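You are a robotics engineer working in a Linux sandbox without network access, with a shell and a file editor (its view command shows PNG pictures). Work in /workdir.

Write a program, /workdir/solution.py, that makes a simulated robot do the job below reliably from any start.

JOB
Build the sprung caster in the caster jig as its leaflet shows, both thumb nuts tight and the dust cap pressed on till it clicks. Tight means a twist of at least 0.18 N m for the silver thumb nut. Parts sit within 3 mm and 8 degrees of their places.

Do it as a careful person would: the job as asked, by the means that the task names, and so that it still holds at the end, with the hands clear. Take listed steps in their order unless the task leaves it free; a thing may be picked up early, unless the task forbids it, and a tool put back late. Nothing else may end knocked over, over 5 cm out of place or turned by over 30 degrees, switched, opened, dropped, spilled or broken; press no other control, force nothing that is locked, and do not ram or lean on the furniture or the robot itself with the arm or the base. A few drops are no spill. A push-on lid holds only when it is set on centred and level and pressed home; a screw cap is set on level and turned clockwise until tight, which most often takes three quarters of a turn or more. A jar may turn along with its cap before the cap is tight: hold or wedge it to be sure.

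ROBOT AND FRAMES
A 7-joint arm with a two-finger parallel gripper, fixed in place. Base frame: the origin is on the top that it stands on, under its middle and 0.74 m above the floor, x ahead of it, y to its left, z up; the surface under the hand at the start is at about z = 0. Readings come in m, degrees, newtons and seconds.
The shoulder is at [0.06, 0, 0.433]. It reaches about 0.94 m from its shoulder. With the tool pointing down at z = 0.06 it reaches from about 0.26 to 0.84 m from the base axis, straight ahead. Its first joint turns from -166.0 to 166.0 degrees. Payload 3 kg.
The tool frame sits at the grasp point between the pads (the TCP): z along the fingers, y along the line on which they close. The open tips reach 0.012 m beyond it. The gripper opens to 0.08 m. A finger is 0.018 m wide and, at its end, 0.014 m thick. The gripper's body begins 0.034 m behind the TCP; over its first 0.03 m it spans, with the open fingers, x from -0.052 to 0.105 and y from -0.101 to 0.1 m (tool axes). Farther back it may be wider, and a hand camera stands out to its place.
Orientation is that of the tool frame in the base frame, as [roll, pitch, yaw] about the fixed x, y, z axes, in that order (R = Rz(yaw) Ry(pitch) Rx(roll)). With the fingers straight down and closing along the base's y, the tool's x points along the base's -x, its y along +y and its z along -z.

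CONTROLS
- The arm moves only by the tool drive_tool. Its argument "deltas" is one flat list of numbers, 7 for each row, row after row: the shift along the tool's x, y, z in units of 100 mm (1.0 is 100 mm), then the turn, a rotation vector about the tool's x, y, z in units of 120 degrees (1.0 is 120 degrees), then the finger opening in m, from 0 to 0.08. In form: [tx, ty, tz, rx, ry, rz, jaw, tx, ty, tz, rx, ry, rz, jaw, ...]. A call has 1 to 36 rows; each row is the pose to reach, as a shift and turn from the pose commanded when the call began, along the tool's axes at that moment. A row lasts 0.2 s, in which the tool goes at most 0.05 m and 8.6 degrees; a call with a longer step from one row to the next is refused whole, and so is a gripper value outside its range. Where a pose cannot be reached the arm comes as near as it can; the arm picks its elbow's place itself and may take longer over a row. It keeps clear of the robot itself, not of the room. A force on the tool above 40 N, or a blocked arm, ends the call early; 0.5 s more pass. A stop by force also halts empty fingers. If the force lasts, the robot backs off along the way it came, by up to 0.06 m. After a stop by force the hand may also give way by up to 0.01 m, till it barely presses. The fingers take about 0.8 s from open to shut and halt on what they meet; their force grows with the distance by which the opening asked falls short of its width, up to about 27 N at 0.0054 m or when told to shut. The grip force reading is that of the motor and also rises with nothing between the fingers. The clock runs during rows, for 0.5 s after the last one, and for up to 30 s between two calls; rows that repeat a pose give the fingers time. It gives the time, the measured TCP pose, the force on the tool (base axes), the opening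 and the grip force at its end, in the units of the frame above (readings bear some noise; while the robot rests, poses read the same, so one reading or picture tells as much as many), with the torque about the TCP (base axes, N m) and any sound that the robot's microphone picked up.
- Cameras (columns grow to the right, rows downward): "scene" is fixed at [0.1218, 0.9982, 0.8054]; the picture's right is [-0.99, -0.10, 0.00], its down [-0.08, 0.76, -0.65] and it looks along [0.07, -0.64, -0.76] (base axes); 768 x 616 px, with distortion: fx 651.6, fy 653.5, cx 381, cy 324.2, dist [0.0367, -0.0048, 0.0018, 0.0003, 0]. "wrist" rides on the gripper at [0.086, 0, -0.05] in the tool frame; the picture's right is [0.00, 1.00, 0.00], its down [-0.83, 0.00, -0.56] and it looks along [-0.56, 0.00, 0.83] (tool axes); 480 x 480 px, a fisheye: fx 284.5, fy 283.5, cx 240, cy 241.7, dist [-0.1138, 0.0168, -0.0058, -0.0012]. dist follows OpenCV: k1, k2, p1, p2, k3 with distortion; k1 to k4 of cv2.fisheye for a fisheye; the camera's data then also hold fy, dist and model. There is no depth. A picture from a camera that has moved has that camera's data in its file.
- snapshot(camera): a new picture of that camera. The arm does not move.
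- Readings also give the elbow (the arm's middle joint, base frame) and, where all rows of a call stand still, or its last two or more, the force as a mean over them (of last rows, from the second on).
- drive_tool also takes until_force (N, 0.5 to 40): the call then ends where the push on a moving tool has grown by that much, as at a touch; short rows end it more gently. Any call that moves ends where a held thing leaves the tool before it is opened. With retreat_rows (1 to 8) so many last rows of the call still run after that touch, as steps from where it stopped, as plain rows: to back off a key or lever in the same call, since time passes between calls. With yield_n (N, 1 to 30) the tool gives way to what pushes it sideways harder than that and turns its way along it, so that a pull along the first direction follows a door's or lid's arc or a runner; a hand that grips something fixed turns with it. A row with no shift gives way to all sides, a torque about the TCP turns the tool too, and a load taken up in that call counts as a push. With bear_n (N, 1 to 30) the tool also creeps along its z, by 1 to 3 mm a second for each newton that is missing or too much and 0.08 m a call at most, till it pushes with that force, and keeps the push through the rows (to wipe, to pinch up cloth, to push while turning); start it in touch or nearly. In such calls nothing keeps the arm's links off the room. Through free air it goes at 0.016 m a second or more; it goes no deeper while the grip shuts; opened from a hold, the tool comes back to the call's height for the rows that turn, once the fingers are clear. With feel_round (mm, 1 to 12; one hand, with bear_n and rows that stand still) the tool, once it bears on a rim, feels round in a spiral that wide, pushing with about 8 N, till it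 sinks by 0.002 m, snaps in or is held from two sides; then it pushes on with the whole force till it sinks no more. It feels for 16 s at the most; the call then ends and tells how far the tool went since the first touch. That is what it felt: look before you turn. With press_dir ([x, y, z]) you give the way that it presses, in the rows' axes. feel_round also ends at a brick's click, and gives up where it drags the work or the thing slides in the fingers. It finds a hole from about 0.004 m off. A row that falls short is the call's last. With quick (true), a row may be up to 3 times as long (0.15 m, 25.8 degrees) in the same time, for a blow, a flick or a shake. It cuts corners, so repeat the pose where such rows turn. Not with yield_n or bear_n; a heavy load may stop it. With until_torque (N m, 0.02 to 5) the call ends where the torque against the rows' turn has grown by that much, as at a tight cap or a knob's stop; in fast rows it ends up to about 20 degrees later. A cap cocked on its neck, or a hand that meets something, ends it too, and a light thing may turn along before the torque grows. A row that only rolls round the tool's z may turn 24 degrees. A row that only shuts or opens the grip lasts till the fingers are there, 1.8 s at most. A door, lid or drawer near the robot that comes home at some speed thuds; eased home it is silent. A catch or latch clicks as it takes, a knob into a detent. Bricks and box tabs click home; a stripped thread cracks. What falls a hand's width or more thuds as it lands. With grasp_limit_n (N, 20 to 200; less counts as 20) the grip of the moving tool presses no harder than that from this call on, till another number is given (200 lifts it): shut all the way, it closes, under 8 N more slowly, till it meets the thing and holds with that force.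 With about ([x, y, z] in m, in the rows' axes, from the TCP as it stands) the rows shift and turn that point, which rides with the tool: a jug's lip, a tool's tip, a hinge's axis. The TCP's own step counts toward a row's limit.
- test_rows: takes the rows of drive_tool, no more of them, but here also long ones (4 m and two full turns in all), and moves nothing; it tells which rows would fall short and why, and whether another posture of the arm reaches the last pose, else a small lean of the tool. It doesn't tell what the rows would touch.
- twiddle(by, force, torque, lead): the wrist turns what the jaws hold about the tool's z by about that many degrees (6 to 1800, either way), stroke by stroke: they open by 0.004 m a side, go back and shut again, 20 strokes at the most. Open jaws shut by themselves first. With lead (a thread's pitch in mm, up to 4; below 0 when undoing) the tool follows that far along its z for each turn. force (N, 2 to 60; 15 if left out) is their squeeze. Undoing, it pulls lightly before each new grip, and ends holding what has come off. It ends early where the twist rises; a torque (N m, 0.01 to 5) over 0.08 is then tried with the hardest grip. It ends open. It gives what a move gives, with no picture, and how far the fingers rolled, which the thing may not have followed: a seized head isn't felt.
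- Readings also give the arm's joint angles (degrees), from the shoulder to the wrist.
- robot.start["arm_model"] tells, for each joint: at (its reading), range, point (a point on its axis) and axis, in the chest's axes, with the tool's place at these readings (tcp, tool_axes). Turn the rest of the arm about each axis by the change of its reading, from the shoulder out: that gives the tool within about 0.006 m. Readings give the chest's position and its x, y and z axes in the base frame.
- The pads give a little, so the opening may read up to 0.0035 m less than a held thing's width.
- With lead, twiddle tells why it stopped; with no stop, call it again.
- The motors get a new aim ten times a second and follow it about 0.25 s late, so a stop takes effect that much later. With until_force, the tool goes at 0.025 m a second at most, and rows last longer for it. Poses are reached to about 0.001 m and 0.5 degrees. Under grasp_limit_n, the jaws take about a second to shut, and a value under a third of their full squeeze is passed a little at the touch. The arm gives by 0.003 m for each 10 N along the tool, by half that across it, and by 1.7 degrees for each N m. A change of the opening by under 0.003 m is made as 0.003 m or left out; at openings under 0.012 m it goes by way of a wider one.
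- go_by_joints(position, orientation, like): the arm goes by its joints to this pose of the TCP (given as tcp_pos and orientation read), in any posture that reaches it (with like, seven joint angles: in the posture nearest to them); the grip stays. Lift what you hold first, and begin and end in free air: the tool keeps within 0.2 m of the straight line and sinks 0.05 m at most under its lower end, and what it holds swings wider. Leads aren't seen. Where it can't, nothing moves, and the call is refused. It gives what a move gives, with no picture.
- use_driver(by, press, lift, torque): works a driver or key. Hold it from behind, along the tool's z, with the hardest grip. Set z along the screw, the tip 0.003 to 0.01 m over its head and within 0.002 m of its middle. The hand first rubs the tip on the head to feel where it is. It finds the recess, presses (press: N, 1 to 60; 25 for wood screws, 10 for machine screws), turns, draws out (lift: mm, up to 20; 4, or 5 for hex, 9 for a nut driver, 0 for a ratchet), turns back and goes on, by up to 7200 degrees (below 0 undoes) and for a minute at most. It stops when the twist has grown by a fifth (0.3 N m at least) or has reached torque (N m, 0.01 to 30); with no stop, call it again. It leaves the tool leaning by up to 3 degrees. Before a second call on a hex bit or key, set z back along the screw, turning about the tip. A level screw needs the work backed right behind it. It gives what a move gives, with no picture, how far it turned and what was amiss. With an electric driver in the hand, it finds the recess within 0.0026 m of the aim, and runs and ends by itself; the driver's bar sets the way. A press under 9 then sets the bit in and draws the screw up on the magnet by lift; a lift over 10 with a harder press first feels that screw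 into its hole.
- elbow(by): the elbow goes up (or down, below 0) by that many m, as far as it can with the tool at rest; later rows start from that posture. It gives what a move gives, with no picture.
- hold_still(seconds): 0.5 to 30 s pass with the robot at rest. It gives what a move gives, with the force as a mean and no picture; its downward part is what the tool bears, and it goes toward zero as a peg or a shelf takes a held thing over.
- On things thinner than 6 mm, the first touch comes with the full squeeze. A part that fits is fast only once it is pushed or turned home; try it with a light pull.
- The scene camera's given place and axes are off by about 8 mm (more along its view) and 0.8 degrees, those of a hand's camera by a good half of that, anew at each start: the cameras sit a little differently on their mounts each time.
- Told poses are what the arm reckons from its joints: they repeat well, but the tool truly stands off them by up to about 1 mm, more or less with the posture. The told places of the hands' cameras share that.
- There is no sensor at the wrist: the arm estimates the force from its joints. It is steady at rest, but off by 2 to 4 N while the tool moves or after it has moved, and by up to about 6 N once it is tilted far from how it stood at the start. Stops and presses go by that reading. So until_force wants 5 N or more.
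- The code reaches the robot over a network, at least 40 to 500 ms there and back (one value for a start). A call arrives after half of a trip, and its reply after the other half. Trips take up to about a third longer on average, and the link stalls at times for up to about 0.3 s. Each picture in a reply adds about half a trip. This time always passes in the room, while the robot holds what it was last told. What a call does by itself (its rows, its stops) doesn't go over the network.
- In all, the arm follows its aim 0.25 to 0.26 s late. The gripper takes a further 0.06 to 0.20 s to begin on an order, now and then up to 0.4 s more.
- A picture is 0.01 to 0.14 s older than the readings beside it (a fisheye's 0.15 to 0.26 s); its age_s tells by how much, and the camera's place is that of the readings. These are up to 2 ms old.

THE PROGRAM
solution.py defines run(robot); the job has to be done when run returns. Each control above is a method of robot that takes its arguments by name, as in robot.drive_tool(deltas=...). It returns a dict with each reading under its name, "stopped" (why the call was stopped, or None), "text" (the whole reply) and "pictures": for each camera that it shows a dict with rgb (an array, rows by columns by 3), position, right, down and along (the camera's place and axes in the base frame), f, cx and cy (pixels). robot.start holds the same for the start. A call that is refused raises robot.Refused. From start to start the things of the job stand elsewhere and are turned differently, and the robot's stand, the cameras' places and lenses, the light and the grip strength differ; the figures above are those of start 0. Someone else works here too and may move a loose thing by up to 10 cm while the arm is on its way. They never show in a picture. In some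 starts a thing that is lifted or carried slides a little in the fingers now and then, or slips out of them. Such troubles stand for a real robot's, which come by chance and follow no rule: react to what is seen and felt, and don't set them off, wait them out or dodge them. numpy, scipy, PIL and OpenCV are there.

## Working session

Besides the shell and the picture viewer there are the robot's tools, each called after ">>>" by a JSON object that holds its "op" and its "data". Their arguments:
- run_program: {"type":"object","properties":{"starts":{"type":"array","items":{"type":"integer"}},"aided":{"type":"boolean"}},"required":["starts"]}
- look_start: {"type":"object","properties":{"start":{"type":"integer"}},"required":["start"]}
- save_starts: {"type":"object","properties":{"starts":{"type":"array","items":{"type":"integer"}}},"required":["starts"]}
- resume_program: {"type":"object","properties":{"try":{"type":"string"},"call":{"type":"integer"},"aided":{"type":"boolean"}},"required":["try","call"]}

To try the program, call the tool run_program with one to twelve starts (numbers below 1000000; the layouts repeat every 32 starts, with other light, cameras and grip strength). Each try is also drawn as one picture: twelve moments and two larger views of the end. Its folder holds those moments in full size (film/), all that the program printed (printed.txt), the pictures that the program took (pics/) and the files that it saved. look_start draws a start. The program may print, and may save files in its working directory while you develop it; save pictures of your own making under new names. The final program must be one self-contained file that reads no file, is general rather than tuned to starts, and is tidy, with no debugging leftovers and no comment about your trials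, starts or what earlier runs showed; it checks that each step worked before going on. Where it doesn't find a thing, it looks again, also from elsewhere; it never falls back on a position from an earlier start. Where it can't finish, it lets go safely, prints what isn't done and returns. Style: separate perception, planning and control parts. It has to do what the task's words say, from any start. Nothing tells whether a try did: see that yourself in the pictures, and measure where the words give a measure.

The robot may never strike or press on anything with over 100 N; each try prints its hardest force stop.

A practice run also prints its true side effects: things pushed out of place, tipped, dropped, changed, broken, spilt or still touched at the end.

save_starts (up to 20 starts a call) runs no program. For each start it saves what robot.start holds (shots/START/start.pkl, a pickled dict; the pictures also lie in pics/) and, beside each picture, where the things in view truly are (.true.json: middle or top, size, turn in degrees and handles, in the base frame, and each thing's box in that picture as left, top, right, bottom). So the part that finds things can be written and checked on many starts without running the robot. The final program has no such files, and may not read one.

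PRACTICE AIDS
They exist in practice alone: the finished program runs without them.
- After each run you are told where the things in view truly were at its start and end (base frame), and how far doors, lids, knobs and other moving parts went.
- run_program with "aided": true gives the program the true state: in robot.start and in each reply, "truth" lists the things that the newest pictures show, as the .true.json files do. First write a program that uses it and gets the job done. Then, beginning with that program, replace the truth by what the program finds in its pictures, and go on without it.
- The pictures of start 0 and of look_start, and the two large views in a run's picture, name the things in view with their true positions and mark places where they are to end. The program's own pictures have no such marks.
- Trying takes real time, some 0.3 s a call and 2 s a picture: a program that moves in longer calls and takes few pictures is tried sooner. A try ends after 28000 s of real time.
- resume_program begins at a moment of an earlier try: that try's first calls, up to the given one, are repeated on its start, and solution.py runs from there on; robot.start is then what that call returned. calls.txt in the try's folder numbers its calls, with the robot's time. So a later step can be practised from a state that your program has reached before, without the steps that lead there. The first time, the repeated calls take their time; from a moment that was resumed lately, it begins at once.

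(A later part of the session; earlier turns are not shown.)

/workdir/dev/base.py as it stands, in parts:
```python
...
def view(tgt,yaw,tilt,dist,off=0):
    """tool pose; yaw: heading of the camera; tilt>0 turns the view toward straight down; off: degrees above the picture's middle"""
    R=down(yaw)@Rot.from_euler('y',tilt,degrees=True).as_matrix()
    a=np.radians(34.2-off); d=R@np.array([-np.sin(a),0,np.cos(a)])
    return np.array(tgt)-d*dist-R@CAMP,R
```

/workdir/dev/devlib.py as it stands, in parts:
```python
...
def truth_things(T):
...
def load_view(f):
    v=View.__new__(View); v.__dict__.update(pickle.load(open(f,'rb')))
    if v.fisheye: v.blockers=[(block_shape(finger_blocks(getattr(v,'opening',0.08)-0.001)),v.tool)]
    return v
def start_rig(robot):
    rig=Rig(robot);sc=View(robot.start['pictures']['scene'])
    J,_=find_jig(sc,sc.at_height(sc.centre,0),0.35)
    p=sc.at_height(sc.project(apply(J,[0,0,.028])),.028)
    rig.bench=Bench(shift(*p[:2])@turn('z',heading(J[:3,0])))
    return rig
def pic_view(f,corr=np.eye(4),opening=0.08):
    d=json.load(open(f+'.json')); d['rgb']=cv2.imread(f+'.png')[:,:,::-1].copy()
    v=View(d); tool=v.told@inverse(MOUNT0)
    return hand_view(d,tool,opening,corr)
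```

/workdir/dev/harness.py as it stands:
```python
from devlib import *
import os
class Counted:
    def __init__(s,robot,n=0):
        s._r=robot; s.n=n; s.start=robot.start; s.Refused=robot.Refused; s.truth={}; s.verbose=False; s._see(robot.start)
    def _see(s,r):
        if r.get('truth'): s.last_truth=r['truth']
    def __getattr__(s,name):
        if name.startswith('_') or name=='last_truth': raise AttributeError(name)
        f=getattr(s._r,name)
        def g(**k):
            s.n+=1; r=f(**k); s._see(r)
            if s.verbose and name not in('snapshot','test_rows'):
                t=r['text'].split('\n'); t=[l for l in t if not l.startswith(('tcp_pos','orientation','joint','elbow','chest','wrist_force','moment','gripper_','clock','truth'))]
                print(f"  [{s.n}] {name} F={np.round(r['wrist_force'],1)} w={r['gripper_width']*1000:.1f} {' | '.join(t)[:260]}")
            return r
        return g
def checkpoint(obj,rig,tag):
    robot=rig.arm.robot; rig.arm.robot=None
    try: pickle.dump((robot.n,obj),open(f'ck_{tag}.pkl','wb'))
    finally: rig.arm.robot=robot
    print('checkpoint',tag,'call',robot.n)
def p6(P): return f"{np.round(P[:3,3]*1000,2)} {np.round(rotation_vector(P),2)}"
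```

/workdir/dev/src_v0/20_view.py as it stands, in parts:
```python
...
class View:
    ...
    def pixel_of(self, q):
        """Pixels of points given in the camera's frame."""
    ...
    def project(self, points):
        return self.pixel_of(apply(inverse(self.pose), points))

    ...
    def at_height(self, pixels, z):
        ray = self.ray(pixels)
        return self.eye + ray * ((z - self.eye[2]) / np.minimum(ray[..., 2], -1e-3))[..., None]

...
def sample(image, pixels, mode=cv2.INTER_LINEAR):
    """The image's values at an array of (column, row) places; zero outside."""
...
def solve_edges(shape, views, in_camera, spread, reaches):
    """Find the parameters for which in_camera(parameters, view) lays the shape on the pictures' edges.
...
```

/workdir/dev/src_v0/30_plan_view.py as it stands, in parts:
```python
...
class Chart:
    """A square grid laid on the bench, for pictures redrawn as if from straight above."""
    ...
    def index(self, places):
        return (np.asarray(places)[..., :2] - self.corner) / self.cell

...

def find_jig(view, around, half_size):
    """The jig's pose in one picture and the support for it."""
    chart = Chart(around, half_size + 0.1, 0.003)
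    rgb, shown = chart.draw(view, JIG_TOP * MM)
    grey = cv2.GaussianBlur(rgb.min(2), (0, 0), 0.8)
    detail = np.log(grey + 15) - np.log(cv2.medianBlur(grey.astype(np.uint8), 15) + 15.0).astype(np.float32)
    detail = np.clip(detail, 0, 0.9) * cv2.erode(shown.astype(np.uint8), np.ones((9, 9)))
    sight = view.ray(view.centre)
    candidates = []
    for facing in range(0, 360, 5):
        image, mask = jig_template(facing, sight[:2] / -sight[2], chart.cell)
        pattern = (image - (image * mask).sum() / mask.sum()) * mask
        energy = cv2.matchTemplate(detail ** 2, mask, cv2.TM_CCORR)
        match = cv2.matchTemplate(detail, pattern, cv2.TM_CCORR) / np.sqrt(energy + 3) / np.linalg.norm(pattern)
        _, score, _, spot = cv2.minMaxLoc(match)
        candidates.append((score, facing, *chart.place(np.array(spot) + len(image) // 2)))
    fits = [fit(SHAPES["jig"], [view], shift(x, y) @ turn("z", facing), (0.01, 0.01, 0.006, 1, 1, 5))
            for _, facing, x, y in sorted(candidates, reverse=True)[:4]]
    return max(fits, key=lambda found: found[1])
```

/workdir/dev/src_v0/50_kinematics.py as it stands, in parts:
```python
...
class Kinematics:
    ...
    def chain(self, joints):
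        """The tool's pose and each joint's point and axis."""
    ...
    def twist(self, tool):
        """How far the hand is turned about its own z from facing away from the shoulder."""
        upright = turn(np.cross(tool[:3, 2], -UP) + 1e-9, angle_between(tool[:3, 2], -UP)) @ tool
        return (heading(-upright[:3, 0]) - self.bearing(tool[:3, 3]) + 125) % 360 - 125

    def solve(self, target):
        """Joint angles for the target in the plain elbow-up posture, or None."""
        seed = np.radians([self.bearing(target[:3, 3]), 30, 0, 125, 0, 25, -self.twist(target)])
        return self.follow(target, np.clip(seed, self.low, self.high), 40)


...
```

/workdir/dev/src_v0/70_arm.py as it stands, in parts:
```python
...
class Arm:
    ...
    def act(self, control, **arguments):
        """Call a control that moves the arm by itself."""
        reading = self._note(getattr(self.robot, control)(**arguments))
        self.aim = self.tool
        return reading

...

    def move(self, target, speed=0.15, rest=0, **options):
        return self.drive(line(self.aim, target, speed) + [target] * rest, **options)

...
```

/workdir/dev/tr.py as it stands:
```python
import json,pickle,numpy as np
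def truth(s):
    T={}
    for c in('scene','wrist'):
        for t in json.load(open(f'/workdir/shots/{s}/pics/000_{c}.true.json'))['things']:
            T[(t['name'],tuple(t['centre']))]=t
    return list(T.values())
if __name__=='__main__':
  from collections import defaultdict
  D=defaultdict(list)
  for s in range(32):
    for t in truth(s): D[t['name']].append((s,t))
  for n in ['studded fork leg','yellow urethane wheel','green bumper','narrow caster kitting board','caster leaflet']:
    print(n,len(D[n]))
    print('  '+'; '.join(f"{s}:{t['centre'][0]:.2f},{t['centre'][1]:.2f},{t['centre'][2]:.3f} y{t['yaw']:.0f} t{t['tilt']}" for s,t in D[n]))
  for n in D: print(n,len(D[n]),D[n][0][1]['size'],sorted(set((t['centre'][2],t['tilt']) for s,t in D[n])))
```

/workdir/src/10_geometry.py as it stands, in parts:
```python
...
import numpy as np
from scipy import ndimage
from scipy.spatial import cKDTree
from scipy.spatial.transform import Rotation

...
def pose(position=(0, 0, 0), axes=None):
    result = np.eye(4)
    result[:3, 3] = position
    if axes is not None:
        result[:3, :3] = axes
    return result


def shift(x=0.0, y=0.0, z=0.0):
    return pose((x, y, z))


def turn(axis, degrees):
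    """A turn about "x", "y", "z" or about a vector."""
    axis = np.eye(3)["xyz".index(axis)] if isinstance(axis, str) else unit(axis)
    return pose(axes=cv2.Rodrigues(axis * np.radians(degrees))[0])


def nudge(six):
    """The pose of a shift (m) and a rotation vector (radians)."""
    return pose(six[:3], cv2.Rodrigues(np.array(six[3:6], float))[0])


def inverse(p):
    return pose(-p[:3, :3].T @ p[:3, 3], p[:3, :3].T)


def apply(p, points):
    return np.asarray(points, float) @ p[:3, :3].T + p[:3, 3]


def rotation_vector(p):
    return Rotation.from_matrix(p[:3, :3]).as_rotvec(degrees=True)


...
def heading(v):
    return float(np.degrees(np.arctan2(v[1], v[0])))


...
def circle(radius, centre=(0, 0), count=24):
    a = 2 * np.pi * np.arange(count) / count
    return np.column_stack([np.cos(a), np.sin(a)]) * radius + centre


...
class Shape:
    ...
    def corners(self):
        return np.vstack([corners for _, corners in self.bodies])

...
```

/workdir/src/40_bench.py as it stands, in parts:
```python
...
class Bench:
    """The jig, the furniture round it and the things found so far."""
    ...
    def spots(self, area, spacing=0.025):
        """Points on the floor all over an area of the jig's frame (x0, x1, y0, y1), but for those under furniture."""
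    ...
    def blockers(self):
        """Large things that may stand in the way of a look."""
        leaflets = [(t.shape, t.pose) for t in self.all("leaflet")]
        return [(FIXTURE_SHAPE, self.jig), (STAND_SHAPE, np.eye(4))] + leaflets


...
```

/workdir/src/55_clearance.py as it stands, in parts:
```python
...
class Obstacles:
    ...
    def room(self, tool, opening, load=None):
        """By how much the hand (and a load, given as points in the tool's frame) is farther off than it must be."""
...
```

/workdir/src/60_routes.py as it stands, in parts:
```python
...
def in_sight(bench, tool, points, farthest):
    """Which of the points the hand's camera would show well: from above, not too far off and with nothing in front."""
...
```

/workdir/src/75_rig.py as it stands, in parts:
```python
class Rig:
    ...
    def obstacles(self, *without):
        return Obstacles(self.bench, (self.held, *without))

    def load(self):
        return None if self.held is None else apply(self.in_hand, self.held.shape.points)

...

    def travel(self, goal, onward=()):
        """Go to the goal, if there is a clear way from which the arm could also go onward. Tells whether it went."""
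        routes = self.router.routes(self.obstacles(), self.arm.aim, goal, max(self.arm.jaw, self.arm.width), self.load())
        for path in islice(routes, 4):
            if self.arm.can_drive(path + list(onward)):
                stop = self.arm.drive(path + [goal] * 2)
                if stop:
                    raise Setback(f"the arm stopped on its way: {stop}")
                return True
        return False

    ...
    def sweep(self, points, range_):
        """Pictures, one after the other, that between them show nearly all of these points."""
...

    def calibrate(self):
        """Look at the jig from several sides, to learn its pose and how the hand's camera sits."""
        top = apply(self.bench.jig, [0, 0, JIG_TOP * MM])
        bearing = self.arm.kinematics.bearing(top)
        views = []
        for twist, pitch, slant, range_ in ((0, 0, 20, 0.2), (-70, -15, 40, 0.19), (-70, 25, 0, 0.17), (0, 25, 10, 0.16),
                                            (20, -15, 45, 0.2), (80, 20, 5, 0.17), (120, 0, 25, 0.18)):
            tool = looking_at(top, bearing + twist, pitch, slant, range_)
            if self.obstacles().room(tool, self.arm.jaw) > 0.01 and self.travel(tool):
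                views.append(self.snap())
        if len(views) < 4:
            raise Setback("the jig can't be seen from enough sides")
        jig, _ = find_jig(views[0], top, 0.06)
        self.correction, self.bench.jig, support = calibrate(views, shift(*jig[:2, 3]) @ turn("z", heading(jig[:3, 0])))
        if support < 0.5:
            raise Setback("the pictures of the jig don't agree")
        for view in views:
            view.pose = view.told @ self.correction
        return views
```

View /workdir/dev/v.png

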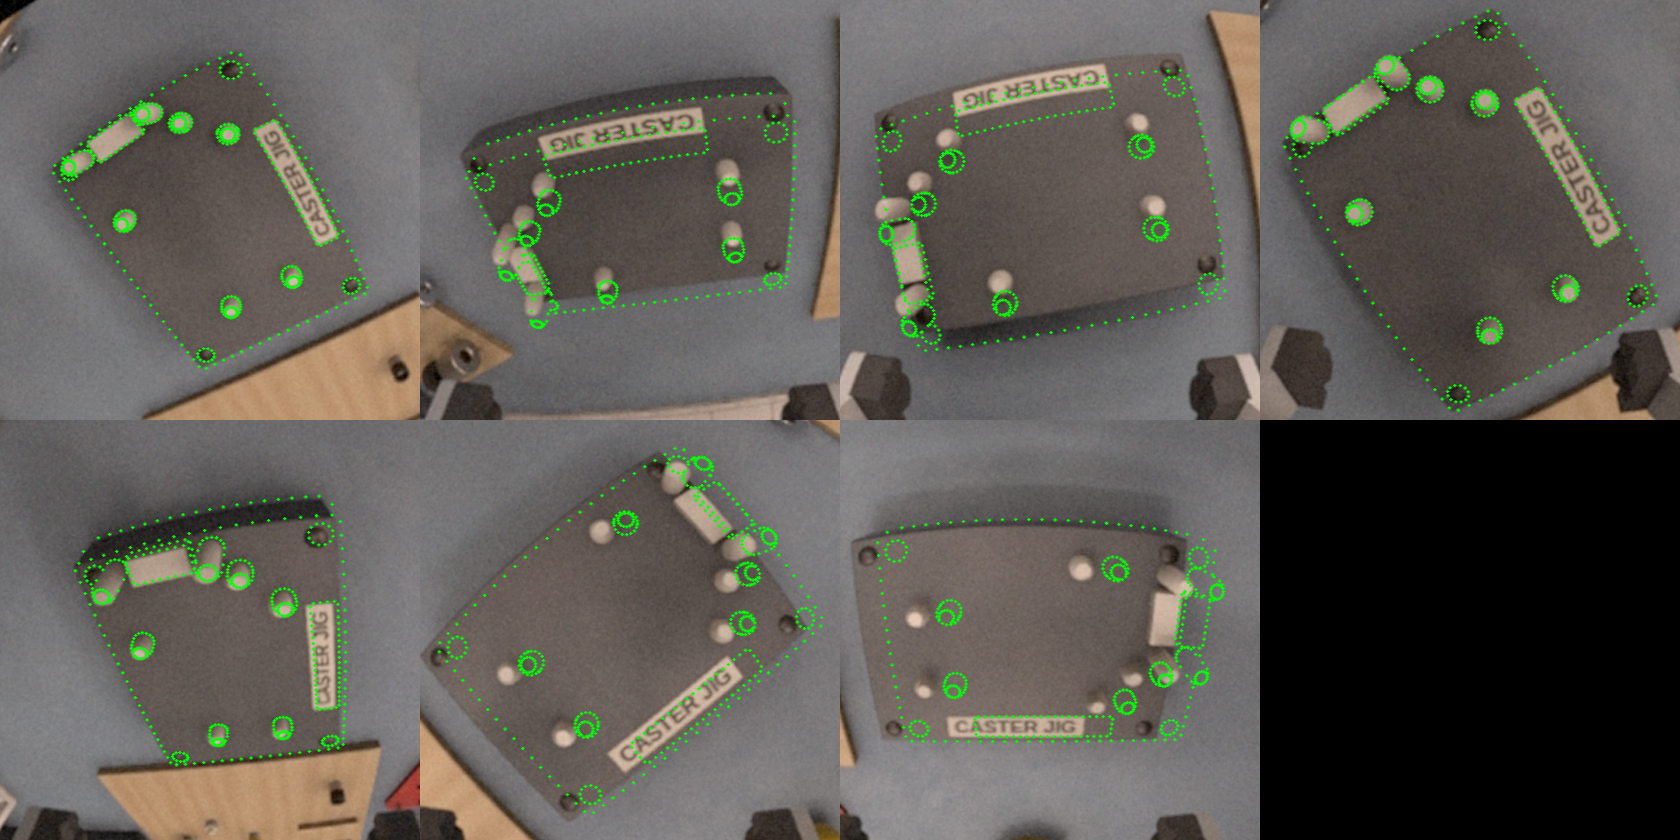

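```bash
cd /workdir; python3 - <<'E'
p='/workdir/src/25_hand_view.py'; s=open(p).read()
i=s.index('def calibrate')
s=s[:i]+'''def calibrate(views, guess):
    """How the hand's camera truly sits on its mount, and the jig's exact pose, from several views of the jig."""
    def jig_at(values):
        return shift(*(guess[:3, 3] * [1, 1, 0] + values[6:9])) @ turn("z", heading(guess[:3, 0]) + np.degrees(values[9]))

    def in_camera(values, view):
        return inverse(view.told @ nudge(values[:6])) @ jig_at(values)

    spread = np.array([0.006] * 3 + [0.015] * 3 + [0.03, 0.03, 0.00015, 0.05])
    marks = np.vstack([corners[:1] for _, corners in SHAPES["jig"].bodies])
    sightings = [view.project(apply(find_jig(view, guess, 0.04, 10)[0], marks)) for view in views]

    def misses(values):
        pixels = [view.pixel_of(apply(in_camera(values, view), marks)) for view in views]
        return np.append(np.subtract(pixels, sightings), values / spread)

    rough = least_squares(misses, np.zeros(10), x_scale=spread, loss="soft_l1").x
    fine, support = solve_edges(SHAPES["jig"], views, lambda v, view: in_camera(rough + v, view), spread, (5, 4, 3, 2, 2, 2))
    return nudge((rough + fine)[:6]), jig_at(rough + fine), support
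'''
open(p,'w').write(s)
p='/workdir/src/10_geometry.py'; s=open(p).read()
s=s.replace("from scipy import ndimage\n","from scipy import ndimage\nfrom scipy.optimize import least_squares\n")
open(p,'w').write(s)
p='/workdir/src/30_plan_view.py'; s=open(p).read()
s=s.replace('''def find_jig(view, around, half_size):
    """The jig's pose in one picture and the support for it."""
    chart = Chart(around, half_size + 0.1, 0.003)''','''def find_jig(view, guess, half_size, swing):
    """The jig's pose in one picture and the support for it, sought that far and that many degrees from a guess."""
    chart = Chart(guess[:3, 3], half_size + 0.1, 0.003)''')
s=s.replace('''    sight = view.ray(view.centre)
    candidates = []
    for facing in range(0, 360, 5):''','''    sight = guess[:3, 3] - view.eye
    candidates = []
    for facing in heading(guess[:3, 0]) + np.arange(-swing, swing + 1, 5):''')
open(p,'w').write(s)
p='/workdir/src/75_rig.py'; s=open(p).read()
s=s.replace('''        jig, _ = find_jig(views[0], top, 0.06)
        self.correction, self.bench.jig, support = calibrate(views, shift(*jig[:2, 3]) @ turn("z", heading(jig[:3, 0])))''','''        self.correction, self.bench.jig, support = calibrate(views, self.bench.jig)''')
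open(p,'w').write(s)
p='/workdir/dev/devlib.py'; s=open(p).read()
s=s.replace("J,_=find_jig(sc,sc.at_height(sc.centre,0),0.35)","J,_=find_jig(sc,pose(sc.at_height(sc.centre,0)),0.35,180)")
open(p,'w').write(s)
E
python3 - <<'E'
import sys; sys.path.insert(0,'/workdir/dev')
from devlib import *
Js=pickle.load(open('dev/jigs.pkl','rb'))
V=[pic_view(f[:-4]) for f in sorted(glob.glob('runs/026_start99/pics/*wrist.png'))[1:]]
t=time.time();c,j,s=calibrate(V,Js[3]);print(99,c[:3,3],rotation_vector(c),j[:3,3],s,time.time()-t)
for d in sorted(glob.glob('runs/02[56]_start*')):
    n=int(d.split('start')[1]); fs=sorted(glob.glob(d+'/cal?.vw'))
    if not fs: continue
    V=[load_view(f) for f in fs]
    for v in V: v.pose=v.told
    c0,j0,*_=pickle.load(open(d+'/cal.pkl','rb'))
    c,j,s=calibrate(V,Js[n%32]);print(n,c[:3,3]*1000,rotation_vector(c),(c-c0)[:3,3]*1000,(j-j0)[:3,3]*1000,round(s,2))
E
cat > solution.py <<'E'
import sys; sys.path.insert(0,'/workdir/dev')
from harness import *
def run(robot):
    R=Counted(robot); t0=time.time()
    rig=start_rig(R)
    tv=rig.travel
    def travel(goal,onward=()):
        ok=tv(goal,onward); k=rig.arm.kinematics
        print(ok,goal[:3,3].round(2),round(k.twist(goal)),np.degrees(rig.arm.joints).round(),np.degrees(k.solve(goal)).round(),np.round(rig.arm.reading['elbow'],2))
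        if not ok: raise SystemExit
        return ok
    rig.travel=travel
    V=rig.calibrate()
    for v in rig.sweep(rig.bench.spots((-.46,.46,-.25,.28)),0.33): pass
E
```

```text
99 [0.005  0.0059 0.0002] [-0.1419  0.2578  0.3616] [ 0.508   0.1187 -0.0001] 0.7628856977487077 1.6298503875732422
100 [-2.529  -6.2062  1.0247] [-0.1179 -0.0971 -0.2717] [-0.0105 -0.0134  0.0293] [-0.0009  0.0001 -0.0348] 0.76
101 [  0.3303   3.548  -11.422 ] [-0.2766 -0.5091  0.171 ] [0.0184 0.0093 0.0082] [-0.0026 -0.0032 -0.0136] 0.81
103 [ 0.7423 -1.453   0.4651] [-0.3263 -0.3347  0.404 ] [ 0.0552 -0.0091  0.0172] [-0.0071 -0.0059 -0.0225] 0.78
109 [ 1.4023  0.4074 -8.9094] [-0.0447 -0.6873  0.7016] [ 0.1514 -0.0168  0.0431] [-0.0053 -0.0167 -0.0488] 0.76
110 [ 2.2009  0.7086 -2.4046] [-0.3044  0.5177  0.2393] [-0.0085  0.0017  0.0072] [-0.0004  0.0003 -0.0106] 0.82
114 [ 0.9018 -2.8868 -2.1022] [-0.0855 -0.1422 -0.0043] [ 0.0277 -0.0015  0.0218] [ 0.0017 -0.0001 -0.0287] 0.79
117 [-1.9983  4.9133 -3.5419] [0.3315 0.4525 0.2599] [-0.0117  0.0022 -0.0142] [0.0001 0.0014 0.0168] 0.71
118 [-0.4908 -0.9476 -6.318 ] [-0.6866  0.1583  0.3068] [ 0.0005 -0.0071  0.0081] [ 0.0001 -0.0009 -0.0127] 0.83
120 [ 3.3565  1.0727 -3.8819] [-0.1312  0.1321 -0.0324] [ 0.0035 -0.0113  0.0153] [-0.0019  0.0008 -0.0235] 0.83
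122 [-2.4741  0.329  -3.4065] [-0.4597 -0.0535  0.013 ] [-0.011  -0.001   0.0129] [ 0.0004  0.0003 -0.0196] 0.82
125 [-1.075  -1.1063  2.49  ] [-0.1348 -0.1628 -0.3167] [-0.0086 -0.0039  0.0077] [-0.0005 -0.0007 -0.0083] 0.78
126 [ 0.1124  0.2794 -3.4592] [ 0.033  -0.2194 -0.0948] [ 0.0068 -0.0113  0.0193] [ 0.0036 -0.0004 -0.0257] 0.72
97 [-4.7643 -2.5788  6.9258] [-0.006  -0.3106  0.3604] [ 0.0119 -0.0059 -0.0054] [ 0.0019 -0.0002  0.0062] 0.78
```

>>> {"op": "run_program", "data": {"starts": [109]}}

```text
start 109: the program ran to its end; ended at 39 s after 37 calls; force stops 0; side effects: none; picture: runs/028_start109/film.png
truly, at the start (base frame, m): studded fork leg middle [0.487, 0.345, 0.037], turned -87.0 degrees; plain fork leg middle [0.296, -0.143, 0.021], turned -122.0 degrees; gold axle spacer middle [0.669, 0.299, 0.022], turned -136.0 degrees; blue-sealed bearing middle [0.717, 0.248, 0.022], turned -136.0 degrees; gold axle spacer middle [0.629, 0.26, 0.022], turned -136.0 degrees; blue-sealed bearing middle [0.678, 0.21, 0.022], turned -136.0 degrees; black crush tube middle [0.511, 0.257, 0.023], turned -136.0 degrees; yellow urethane wheel middle [0.61, -0.058, 0.015], turned -174.0 degrees; green bumper middle [0.572, -0.135, 0.02], turned -25.0 degrees; fork crown middle [0.356, -0.177, 0.03], turned 80.0 degrees; stem barrel middle [0.447, -0.172, 0.026], turned -136.0 degrees; silver thumb nut middle [0.756, 0.32, 0.008], turned -160.0 degrees; silver thumb nut middle [0.29, 0.057, 0.008], turned -178.0 degrees; black dust cap middle [0.416, -0.223, 0.026], turned 65.0 degrees; narrow caster kitting board middle [0.355, -0.179, 0.012], turned -122.0 degrees; caster leaflet middle [0.7, -0.21, 0.133], turned -138.0 degrees
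truly, at the end (base frame, m): studded fork leg middle [0.487, 0.345, 0.037], turned -87.0 degrees; plain fork leg middle [0.296, -0.143, 0.021], turned -122.0 degrees; gold axle spacer middle [0.669, 0.299, 0.022], turned -136.0 degrees; blue-sealed bearing middle [0.717, 0.248, 0.022], turned -136.0 degrees; gold axle spacer middle [0.629, 0.26, 0.022], turned -136.0 degrees; blue-sealed bearing middle [0.678, 0.21, 0.022], turned -136.0 degrees; black crush tube middle [0.511, 0.257, 0.023], turned -136.0 degrees; yellow urethane wheel middle [0.61, -0.058, 0.015], turned -174.0 degrees; green bumper middle [0.572, -0.135, 0.02], turned -25.0 degrees; fork crown middle [0.356, -0.177, 0.03], turned 80.0 degrees; stem barrel middle [0.447, -0.172, 0.026], turned -136.0 degrees; silver thumb nut middle [0.756, 0.32, 0.008], turned -160.0 degrees; silver thumb nut middle [0.29, 0.057, 0.008], turned -178.0 degrees; black dust cap middle [0.416, -0.223, 0.026], turned 65.0 degrees; caster leaflet middle [0.7, -0.21, 0.133], turned -138.0 degrees; wide caster kitting board middle [0.611, 0.243, 0.012], turned -136.0 degrees
True [0.48 0.09 0.17] 0 [ 49.  17. -32. 149.  29.  19. -21.] [ 12.  14.  -0. 150.  -0.  16.   0.] [0.2  0.09 0.71]
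True [0.45 0.11 0.15] -73 [ 84.  32. -50. 152.  49.  12.  49.] [ 52.  18. -35. 154. -31.   8. 108.] [0.14 0.2  0.67]
True [0.49 0.04 0.12] -63 [ 37.  33. -35. 134.  58.  50.  12.] [-19.  28.  18. 137.  23.  33.  35.] [0.27 0.1  0.66]
True [0.49 0.09 0.1 ] 0 [ 45.  37. -31. 127.  26.  50. -19.] [ 12.  32.  -0. 128.  -0.  45.   0.] [0.26 0.15 0.64]
True [0.42 0.06 0.14] 22 [  58.   20.  -35.  152.  108.   14. -113.] [-19.  19.  25. 166.   2. -16. -31.] [0.19 0.12 0.71]
True [0.46 0.13 0.12] 73 [ 82.  39. -48. 143.  30.  24. -83.] [ 45.  25. -22. 144. -25.  23. -43.] [0.15 0.23 0.64]
True [0.46 0.09 0.14] 119 [  40.   19.  -20.  152.   32.   12. -142.] [  13.   17.    0.  153.    0.   10. -119.] [0.21 0.09 0.71]
True [0.4  0.05 0.27] 67 [ 60. -23. -52. 161. -40.  45. -35.] [ 19. -15.  -8. 163. -18.  38. -50.] [ 0.08 -0.1   0.74]
True [0.64 0.3  0.27] 68 [ 63.  38. -39.  99.  16.  55. -76.] [ 35.  31.  -6.  99.  -8.  54. -62.] [0.22 0.19 0.64]
True [ 0.33 -0.13  0.27] 67 [ 29. -37. -58. 166. -52.  54. -26.] [-16. -23.  -7. 170. -19.  39. -49.] [-0.04 -0.14  0.71]
True [ 0.67 -0.04  0.27] 68 [ 129.  -39. -124.  108.  -47.   63.  -37.] [  5.  24.  -7. 111.  -8.  49. -61.] [ 0.26 -0.14  0.65]
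False [0.51 0.49 0.27] 68 [ 129.  -39. -124.  108.  -47.   63.  -37.] [ 55.  34.  -6.  95.  -7.  56. -62.] [ 0.26 -0.14  0.65]
```

```bash
cd /workdir; cat > solution.py <<'E'
import sys; sys.path.insert(0,'/workdir/dev')
from harness import *
def run(robot):
    R=Counted(robot); t0=time.time()
    rig=start_rig(R); arm=rig.arm
    print('start',np.degrees(arm.joints).round())
    tv=rig.travel
    def travel(goal,onward=()):
        ok=tv(goal,onward); k=rig.arm.kinematics
        print(ok,goal[:3,3].round(2),round(k.twist(goal)),np.degrees(rig.arm.joints).round(),np.degrees(k.solve(goal)).round())
        if not ok: raise SystemExit
        if abs(arm.joints[2])>np.radians(20):
            T=arm.tool;c=arm.reading['clock']
            try:
                r=arm.act('elbow',by=0.3); print('   elbow',np.degrees(arm.joints).round(),p6(inverse(T)@arm.tool),round(r['clock']-c,1),r['stopped'],r['text'][:100].replace('\n',' '))
            except R.Refused as e: print('   refused',e)
        return ok
    rig.travel=travel
    V=rig.calibrate()
    for v in rig.sweep(rig.bench.spots((-.46,.46,-.25,.28)),0.33): pass
    T=arm.tool;c=arm.reading['clock']
    r=arm.act('go_by_joints',position=list(arm.reading['tcp_pos']),orientation=list(arm.reading['orientation']),like=[float(a) for a in np.degrees(arm.kinematics.solve(arm.tool))])
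    print('   joints',np.degrees(arm.joints).round(),p6(inverse(T)@arm.tool),round(r['clock']-c,1),r['stopped'],r['text'][:200].replace('\n',' '))
E
```

```text
(no output)
```

>>> {"op": "run_program", "data": {"starts": [109]}}

```text
start 109: the program ran to its end; ended at 64 s after 50 calls; force stops 0; side effects: none; picture: runs/029_start109/film.png
truly, at the start (base frame, m): studded fork leg middle [0.487, 0.345, 0.037], turned -87.0 degrees; plain fork leg middle [0.296, -0.143, 0.021], turned -122.0 degrees; gold axle spacer middle [0.669, 0.299, 0.022], turned -136.0 degrees; blue-sealed bearing middle [0.717, 0.248, 0.022], turned -136.0 degrees; gold axle spacer middle [0.629, 0.26, 0.022], turned -136.0 degrees; blue-sealed bearing middle [0.678, 0.21, 0.022], turned -136.0 degrees; black crush tube middle [0.511, 0.257, 0.023], turned -136.0 degrees; yellow urethane wheel middle [0.61, -0.058, 0.015], turned -174.0 degrees; green bumper middle [0.572, -0.135, 0.02], turned -25.0 degrees; fork crown middle [0.356, -0.177, 0.03], turned 80.0 degrees; stem barrel middle [0.447, -0.172, 0.026], turned -136.0 degrees; silver thumb nut middle [0.756, 0.32, 0.008], turned -160.0 degrees; silver thumb nut middle [0.29, 0.057, 0.008], turned -178.0 degrees; black dust cap middle [0.416, -0.223, 0.026], turned 65.0 degrees; narrow caster kitting board middle [0.355, -0.179, 0.012], turned -122.0 degrees; caster leaflet middle [0.7, -0.21, 0.133], turned -138.0 degrees
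truly, at the end (base frame, m): studded fork leg middle [0.487, 0.345, 0.037], turned -87.0 degrees; plain fork leg middle [0.296, -0.143, 0.021], turned -122.0 degrees; gold axle spacer middle [0.669, 0.299, 0.022], turned -136.0 degrees; blue-sealed bearing middle [0.717, 0.248, 0.022], turned -136.0 degrees; gold axle spacer middle [0.629, 0.26, 0.022], turned -136.0 degrees; blue-sealed bearing middle [0.678, 0.21, 0.022], turned -136.0 degrees; black crush tube middle [0.511, 0.257, 0.023], turned -136.0 degrees; yellow urethane wheel middle [0.61, -0.058, 0.015], turned -174.0 degrees; green bumper middle [0.572, -0.135, 0.02], turned -25.0 degrees; fork crown middle [0.356, -0.177, 0.03], turned 80.0 degrees; stem barrel middle [0.447, -0.172, 0.026], turned -136.0 degrees; silver thumb nut middle [0.756, 0.32, 0.008], turned -160.0 degrees; silver thumb nut middle [0.29, 0.057, 0.008], turned -178.0 degrees; black dust cap middle [0.416, -0.223, 0.026], turned 65.0 degrees; wide caster kitting board middle [0.611, 0.243, 0.012], turned -136.0 degrees
ion: [179.8, 15.0, 122.1] wrist_force: [-0.3, -
True [0.49 0.04 0.12] -63 [-11.  27.  11. 137.  30.  35.  30.] [-19.  28.  18. 137.  23.  33.  35.]
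True [0.49 0.09 0.1 ] 0 [  2.  32.  10. 128.  -7.  46.   5.] [ 12.  32.  -0. 128.  -0.  45.   0.]
True [0.42 0.06 0.14] 22 [ -4.  18.   4. 165. -24. -17.  -9.] [-19.  19.  25. 166.   2. -16. -31.]
True [0.46 0.13 0.12] 73 [  1.  25.  18. 140. -53.  34. -24.] [ 45.  25. -22. 144. -25.  23. -43.]
True [0.46 0.09 0.14] 119 [-27.  21.  32. 150. -44.  16. -86.] [  13.   17.    0.  153.    0.   10. -119.]
   elbow [-17.  19.  23. 151. -34.  13. -93.] [0.5  0.04 0.3 ] [0. 0. 0.] 1.2 None clock: 24.0 tcp_pos: [0.4552, 0.0932, 0.1414] orientation: [179.9, -0.1, -48.1] wrist_force: [0.5, -
True [0.4  0.06 0.27] 67 [-14. -18.  29. 164.  -1.  36. -62.] [ 19. -15.  -8. 163. -18.  38. -50.]
   elbow [-14. -18.  29. 164.  -1.  36. -62.] [-0.02 -0.1  -0.  ] [ 0.02 -0.   -0.1 ] 0.9 None clock: 29.8 tcp_pos: [0.3962, 0.0556, 0.2655] orientation: [180.0, -9.9, -103.7] wrist_force: [1.4, 
True [0.64 0.3  0.27] 68 [  2.  35.  32.  98. -32.  59. -48.] [ 35.  31.  -6.  99.  -8.  54. -62.]
   elbow [  9.  33.  23.  99. -26.  57. -51.] [ 0.33 -0.17 -0.04] [0. 0. 0.] 1.1 None clock: 34.6 tcp_pos: [0.6394, 0.3008, 0.2667] orientation: [-179.8, -10.0, -84.1] wrist_force: [1.3,
True [ 0.33 -0.13  0.27] 67 [-23. -23.   1. 170. -14.  38. -53.] [-16. -23.  -7. 170. -19.  39. -49.]
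True [ 0.66 -0.04  0.27] 68 [-10.  24.  10. 111. -17.  51. -55.] [  5.  24.  -7. 111.  -8.  49. -61.]
True [0.51 0.49 0.27] 68 [ 26.  37.  29.  93. -30.  61. -49.] [ 55.  34.  -6.  95.  -7.  56. -62.]
   elbow [ 33.  35.  19.  94. -24.  59. -53.] [ 0.94 -0.32  0.06] [-0.02 -0.    0.1 ] 1.1 None clock: 48.8 tcp_pos: [0.5121, 0.4945, 0.2661] orientation: [179.9, -9.8, -63.9] wrist_force: [1.5, -
True [ 0.23 -0.28  0.27] 67 [-33. -20. -25. 165. -27.  40. -44.] [-49. -18.  -7. 166. -18.  38. -50.]
   elbow [-33. -20. -25. 165. -27.  40. -44.] [-0.1  -0.02 -0.02] [0. 0. 0.] 0.9 None clock: 57.6 tcp_pos: [0.2323, -0.2765, 0.2663] orientation: [-179.9, -9.9, -171.0] wrist_force: [0.4
True [0.28 0.27 0.27] 67 [ 35. -16.  20. 162.  -6.  37. -59.] [ 60. -15.  -8. 162. -18.  38. -50.]
   joints [ 58. -15.  -6. 162. -18.  38. -51.] [ 0.05 -0.09  0.01] [-0.02 -0.    0.1 ] 1.7 None clock: 64.1 tcp_pos: [0.281, 0.2659, 0.2666] orientation: [-180.0, -10.1, -62.6] wrist_force: [2.3, -0.2, 0.5] moment: [0.05, 0.32, 0.07] gripper_width: 0.08 gripper_force: 0.0 joint angles: [58.5, -1
```

```bash
cd /workdir
python3 - <<'E'
p='/workdir/src/70_arm.py'; s=open(p).read()
s=s.replace('''    def move(self, target''','''    def change_posture(self, joints):
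        """Take up these joint angles, which leave the tool where it is."""
        try:
            self.act("go_by_joints", position=list(self.reading["tcp_pos"]), orientation=list(self.reading["orientation"]),
                     like=np.degrees(joints).tolist())
        except self.robot.Refused:
            self.act("elbow", by=0.3)

    def move(self, target''')
open(p,'w').write(s)
p='/workdir/src/75_rig.py'; s=open(p).read()
s=s.replace('''    def travel(self, goal, onward=()):
        """Go to the goal, if there is a clear way from which the arm could also go onward. Tells whether it went."""
''','''    def _right_elbow(self):
        """Bring the elbow back over the shoulder when it has wandered aside and the hand has room to sway."""
        arm, plain = self.arm, self.arm.kinematics.solve(self.arm.aim)
        if self.held is None and plain is not None and abs(plain[2] - arm.joints[2]) > np.radians(20):
            swaying = [arm.kinematics.chain(joints)[0] for joints in np.linspace(arm.joints, plain, 6)]
            if min(self.obstacles().room(tool, arm.jaw) for tool in swaying) > 0.025:
                arm.change_posture(plain)

    def travel(self, goal, onward=()):
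        """Go to the goal, if there is a clear way from which the arm could also go onward. Tells whether it went."""
        self._right_elbow()
''')
open(p,'w').write(s)
E
cat > dev/data.py <<'E'
from devlib import *
import tr
def surveys():
    return {int(d.split('start')[1]):d for d in sorted(glob.glob('/workdir/runs/*_start*')) if glob.glob(d+'/sv0.vw') and not d.split('/')[-1].startswith('024')}
def load_survey(n):
    d=surveys()[n]; c,j,T,start=pickle.load(open(d+'/cal.pkl','rb'))
    b=Bench(j); V=[load_view(f) for f in sorted(glob.glob(d+'/sv*.vw'))]; C=[load_view(f) for f in sorted(glob.glob(d+'/cal?.vw'))]
    for v in V+C: v.blockers+=b.blockers()
    T={(t['name'],tuple(t['centre'])):t for t in T+tr.truth(n%32)}
    return b,V,C,list(T.values()),start
E
cd dev; python3 - <<'E'
from data import *
im=np.full((900,1100,3),255,np.uint8)
col={'bench':(200,120,0),'wood':(60,130,190),'studded leg':(0,0,255),'plain leg':(0,0,160),'wheel':(0,200,255),'bumper':(0,160,0),'nut':(90,90,90),'spacer':(0,150,150),'bearing':(255,0,0),'cap':(0,0,0),'tube':(0,0,0),'crown':(200,0,200),'barrel':(200,100,200),'leaflet':(200,200,100),'jig':(100,50,50)}
S={k:[] for k in col}
for n in surveys():
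    b,V,C,T,_=load_survey(n); th=truth_things(T); b.things=th
    P=b.spots((-.4,.4,-.3,.25),0.02); P[:,2]-=0.005
    def cols(P,vs=V):
        o=[]
        for v in vs:
            ok=in_sight(b,v.tool,P,.45); o.append(sample(cv2.blur(v.rgb,(3,3)),v.project(P[ok])).astype(float))
        return np.vstack(o)
    ref=np.median(cols(P[P[:,2]<.001]),0); print(n,ref,end=' ')
    G={'bench':P[P[:,2]<.001],'wood':P[(P[:,2]>.005)&(P[:,2]<.02)],'jig':P[P[:,2]>.02]}
    for t in th:
        off={'studded leg':[(17,0,6),(50,0,6)],'plain leg':[(17,0,6),(50,0,6)],'wheel':[(23,0,12),(-23,0,12)],'bumper':[(7,0,19),(-7,0,19)],'nut':[(8,0,8),(-8,0,8)],'spacer':[(5.7,0,4),(-5.7,0,4)],'bearing':[(7.6,0,3.5),(-7.6,0,3.5)],'cap':[(0,0,0)],'tube':[(5,0,5)],'crown':[(20,0,40)],'barrel':[(0,0,0)],'leaflet':[(x,-90,12) for x in range(-200,200,40)]}.get(t.kind)
        if off: G[t.kind]=np.vstack([G.get(t.kind,np.zeros((0,3))),apply(t.pose,np.array(off)*MM)])
    for k,p in G.items():
        c=cols(p)
        if len(c):
            l=np.log((c+6)/(ref+6)); m=np.median(l,0); S[k].append([m[0]-m[1],m[2]-m[1],m.mean()])
            for q in l[::max(1,len(l)//40)]: cv2.circle(im,(int(450+(q[0]-q[1])*300),int(200-(q[2]-q[1])*300)),1,col[k],-1)
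            cv2.circle(im,(int(450+(m[0]-m[1])*300),int(200-(m[2]-m[1])*300)),5,col[k],2)
print()
for k in S: print(k,np.median(S[k],0).round(2),np.min(S[k],0).round(2),np.max(S[k],0).round(2))
cv2.imwrite('v.png',im)
E
```

```text
100 [101. 112. 119.] 101 [ 75.  89. 104.] 103 [ 87. 101. 112.] 109 [72. 83. 91.] 110 [103. 114. 125.] 114 [ 82.   92.  100.5] 117 [ 99. 115. 126.] 118 [ 83.  96. 109.] 120 [80. 88. 94.] 122 [ 89. 107. 121.] 125 [ 95. 115. 129.] 126 [ 93. 106. 117.] 97 [ 93. 110. 124.] 
bench [0. 0. 0.] [ 0. -0. -0.] [0. 0. 0.]
wood [ 0.29 -0.37  0.11] [ 0.27 -0.39  0.02] [ 0.33 -0.33  0.21]
studded leg [ 0.92 -0.18 -0.38] [ 0.55 -0.23 -0.62] [ 1.25 -0.1   0.08]
plain leg [ 1.04 -0.18 -0.52] [ 0.55 -0.26 -0.64] [ 1.36 -0.1  -0.15]
wheel [ 0.35 -1.3  -0.09] [ 0.31 -1.53 -0.35] [ 0.36 -0.99  0.01]
bumper [-0.57 -0.59 -0.35] [-0.75 -0.67 -0.56] [-0.37 -0.32 -0.2 ]
nut [ 0.13 -0.1   0.36] [ 0.1  -0.21 -0.43] [ 0.18 -0.07  0.82]
spacer [ 0.33 -0.7   0.05] [ 0.28 -0.87 -0.12] [ 0.35 -0.62  0.18]
bearing [0.08 0.08 0.01] [ 0.02 -0.01 -0.29] [0.15 0.21 0.48]
cap [ 0.14 -0.1  -0.73] [ 0.13 -0.19 -1.4 ] [ 0.22 -0.04 -0.44]
tube [ 0.23 -0.25 -0.4 ] [ 0.17 -0.32 -0.92] [ 0.27 -0.17  0.11]
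crown [ 0.14 -0.11  0.28] [ 0.11 -0.16 -0.27] [ 0.15 -0.09  0.83]
barrel [ 0.17 -0.19  0.19] [ 0.16 -0.22 -0.23] [ 0.19 -0.16  0.76]
numpy/_core/fromnumeric.py:3860: RuntimeWarning: Mean of empty slice.
  return _methods._mean(a, axis=axis, dtype=dtype,
numpy/_core/_methods.py:144: RuntimeWarning: invalid value encountered in scalar divide
  ret = ret.dtype.type(ret / rcount)
Traceback (most recent call last):
  File "<stdin>", line 25, in <module>
ValueError: zero-size array to reduction operation minimum which has no identity
```

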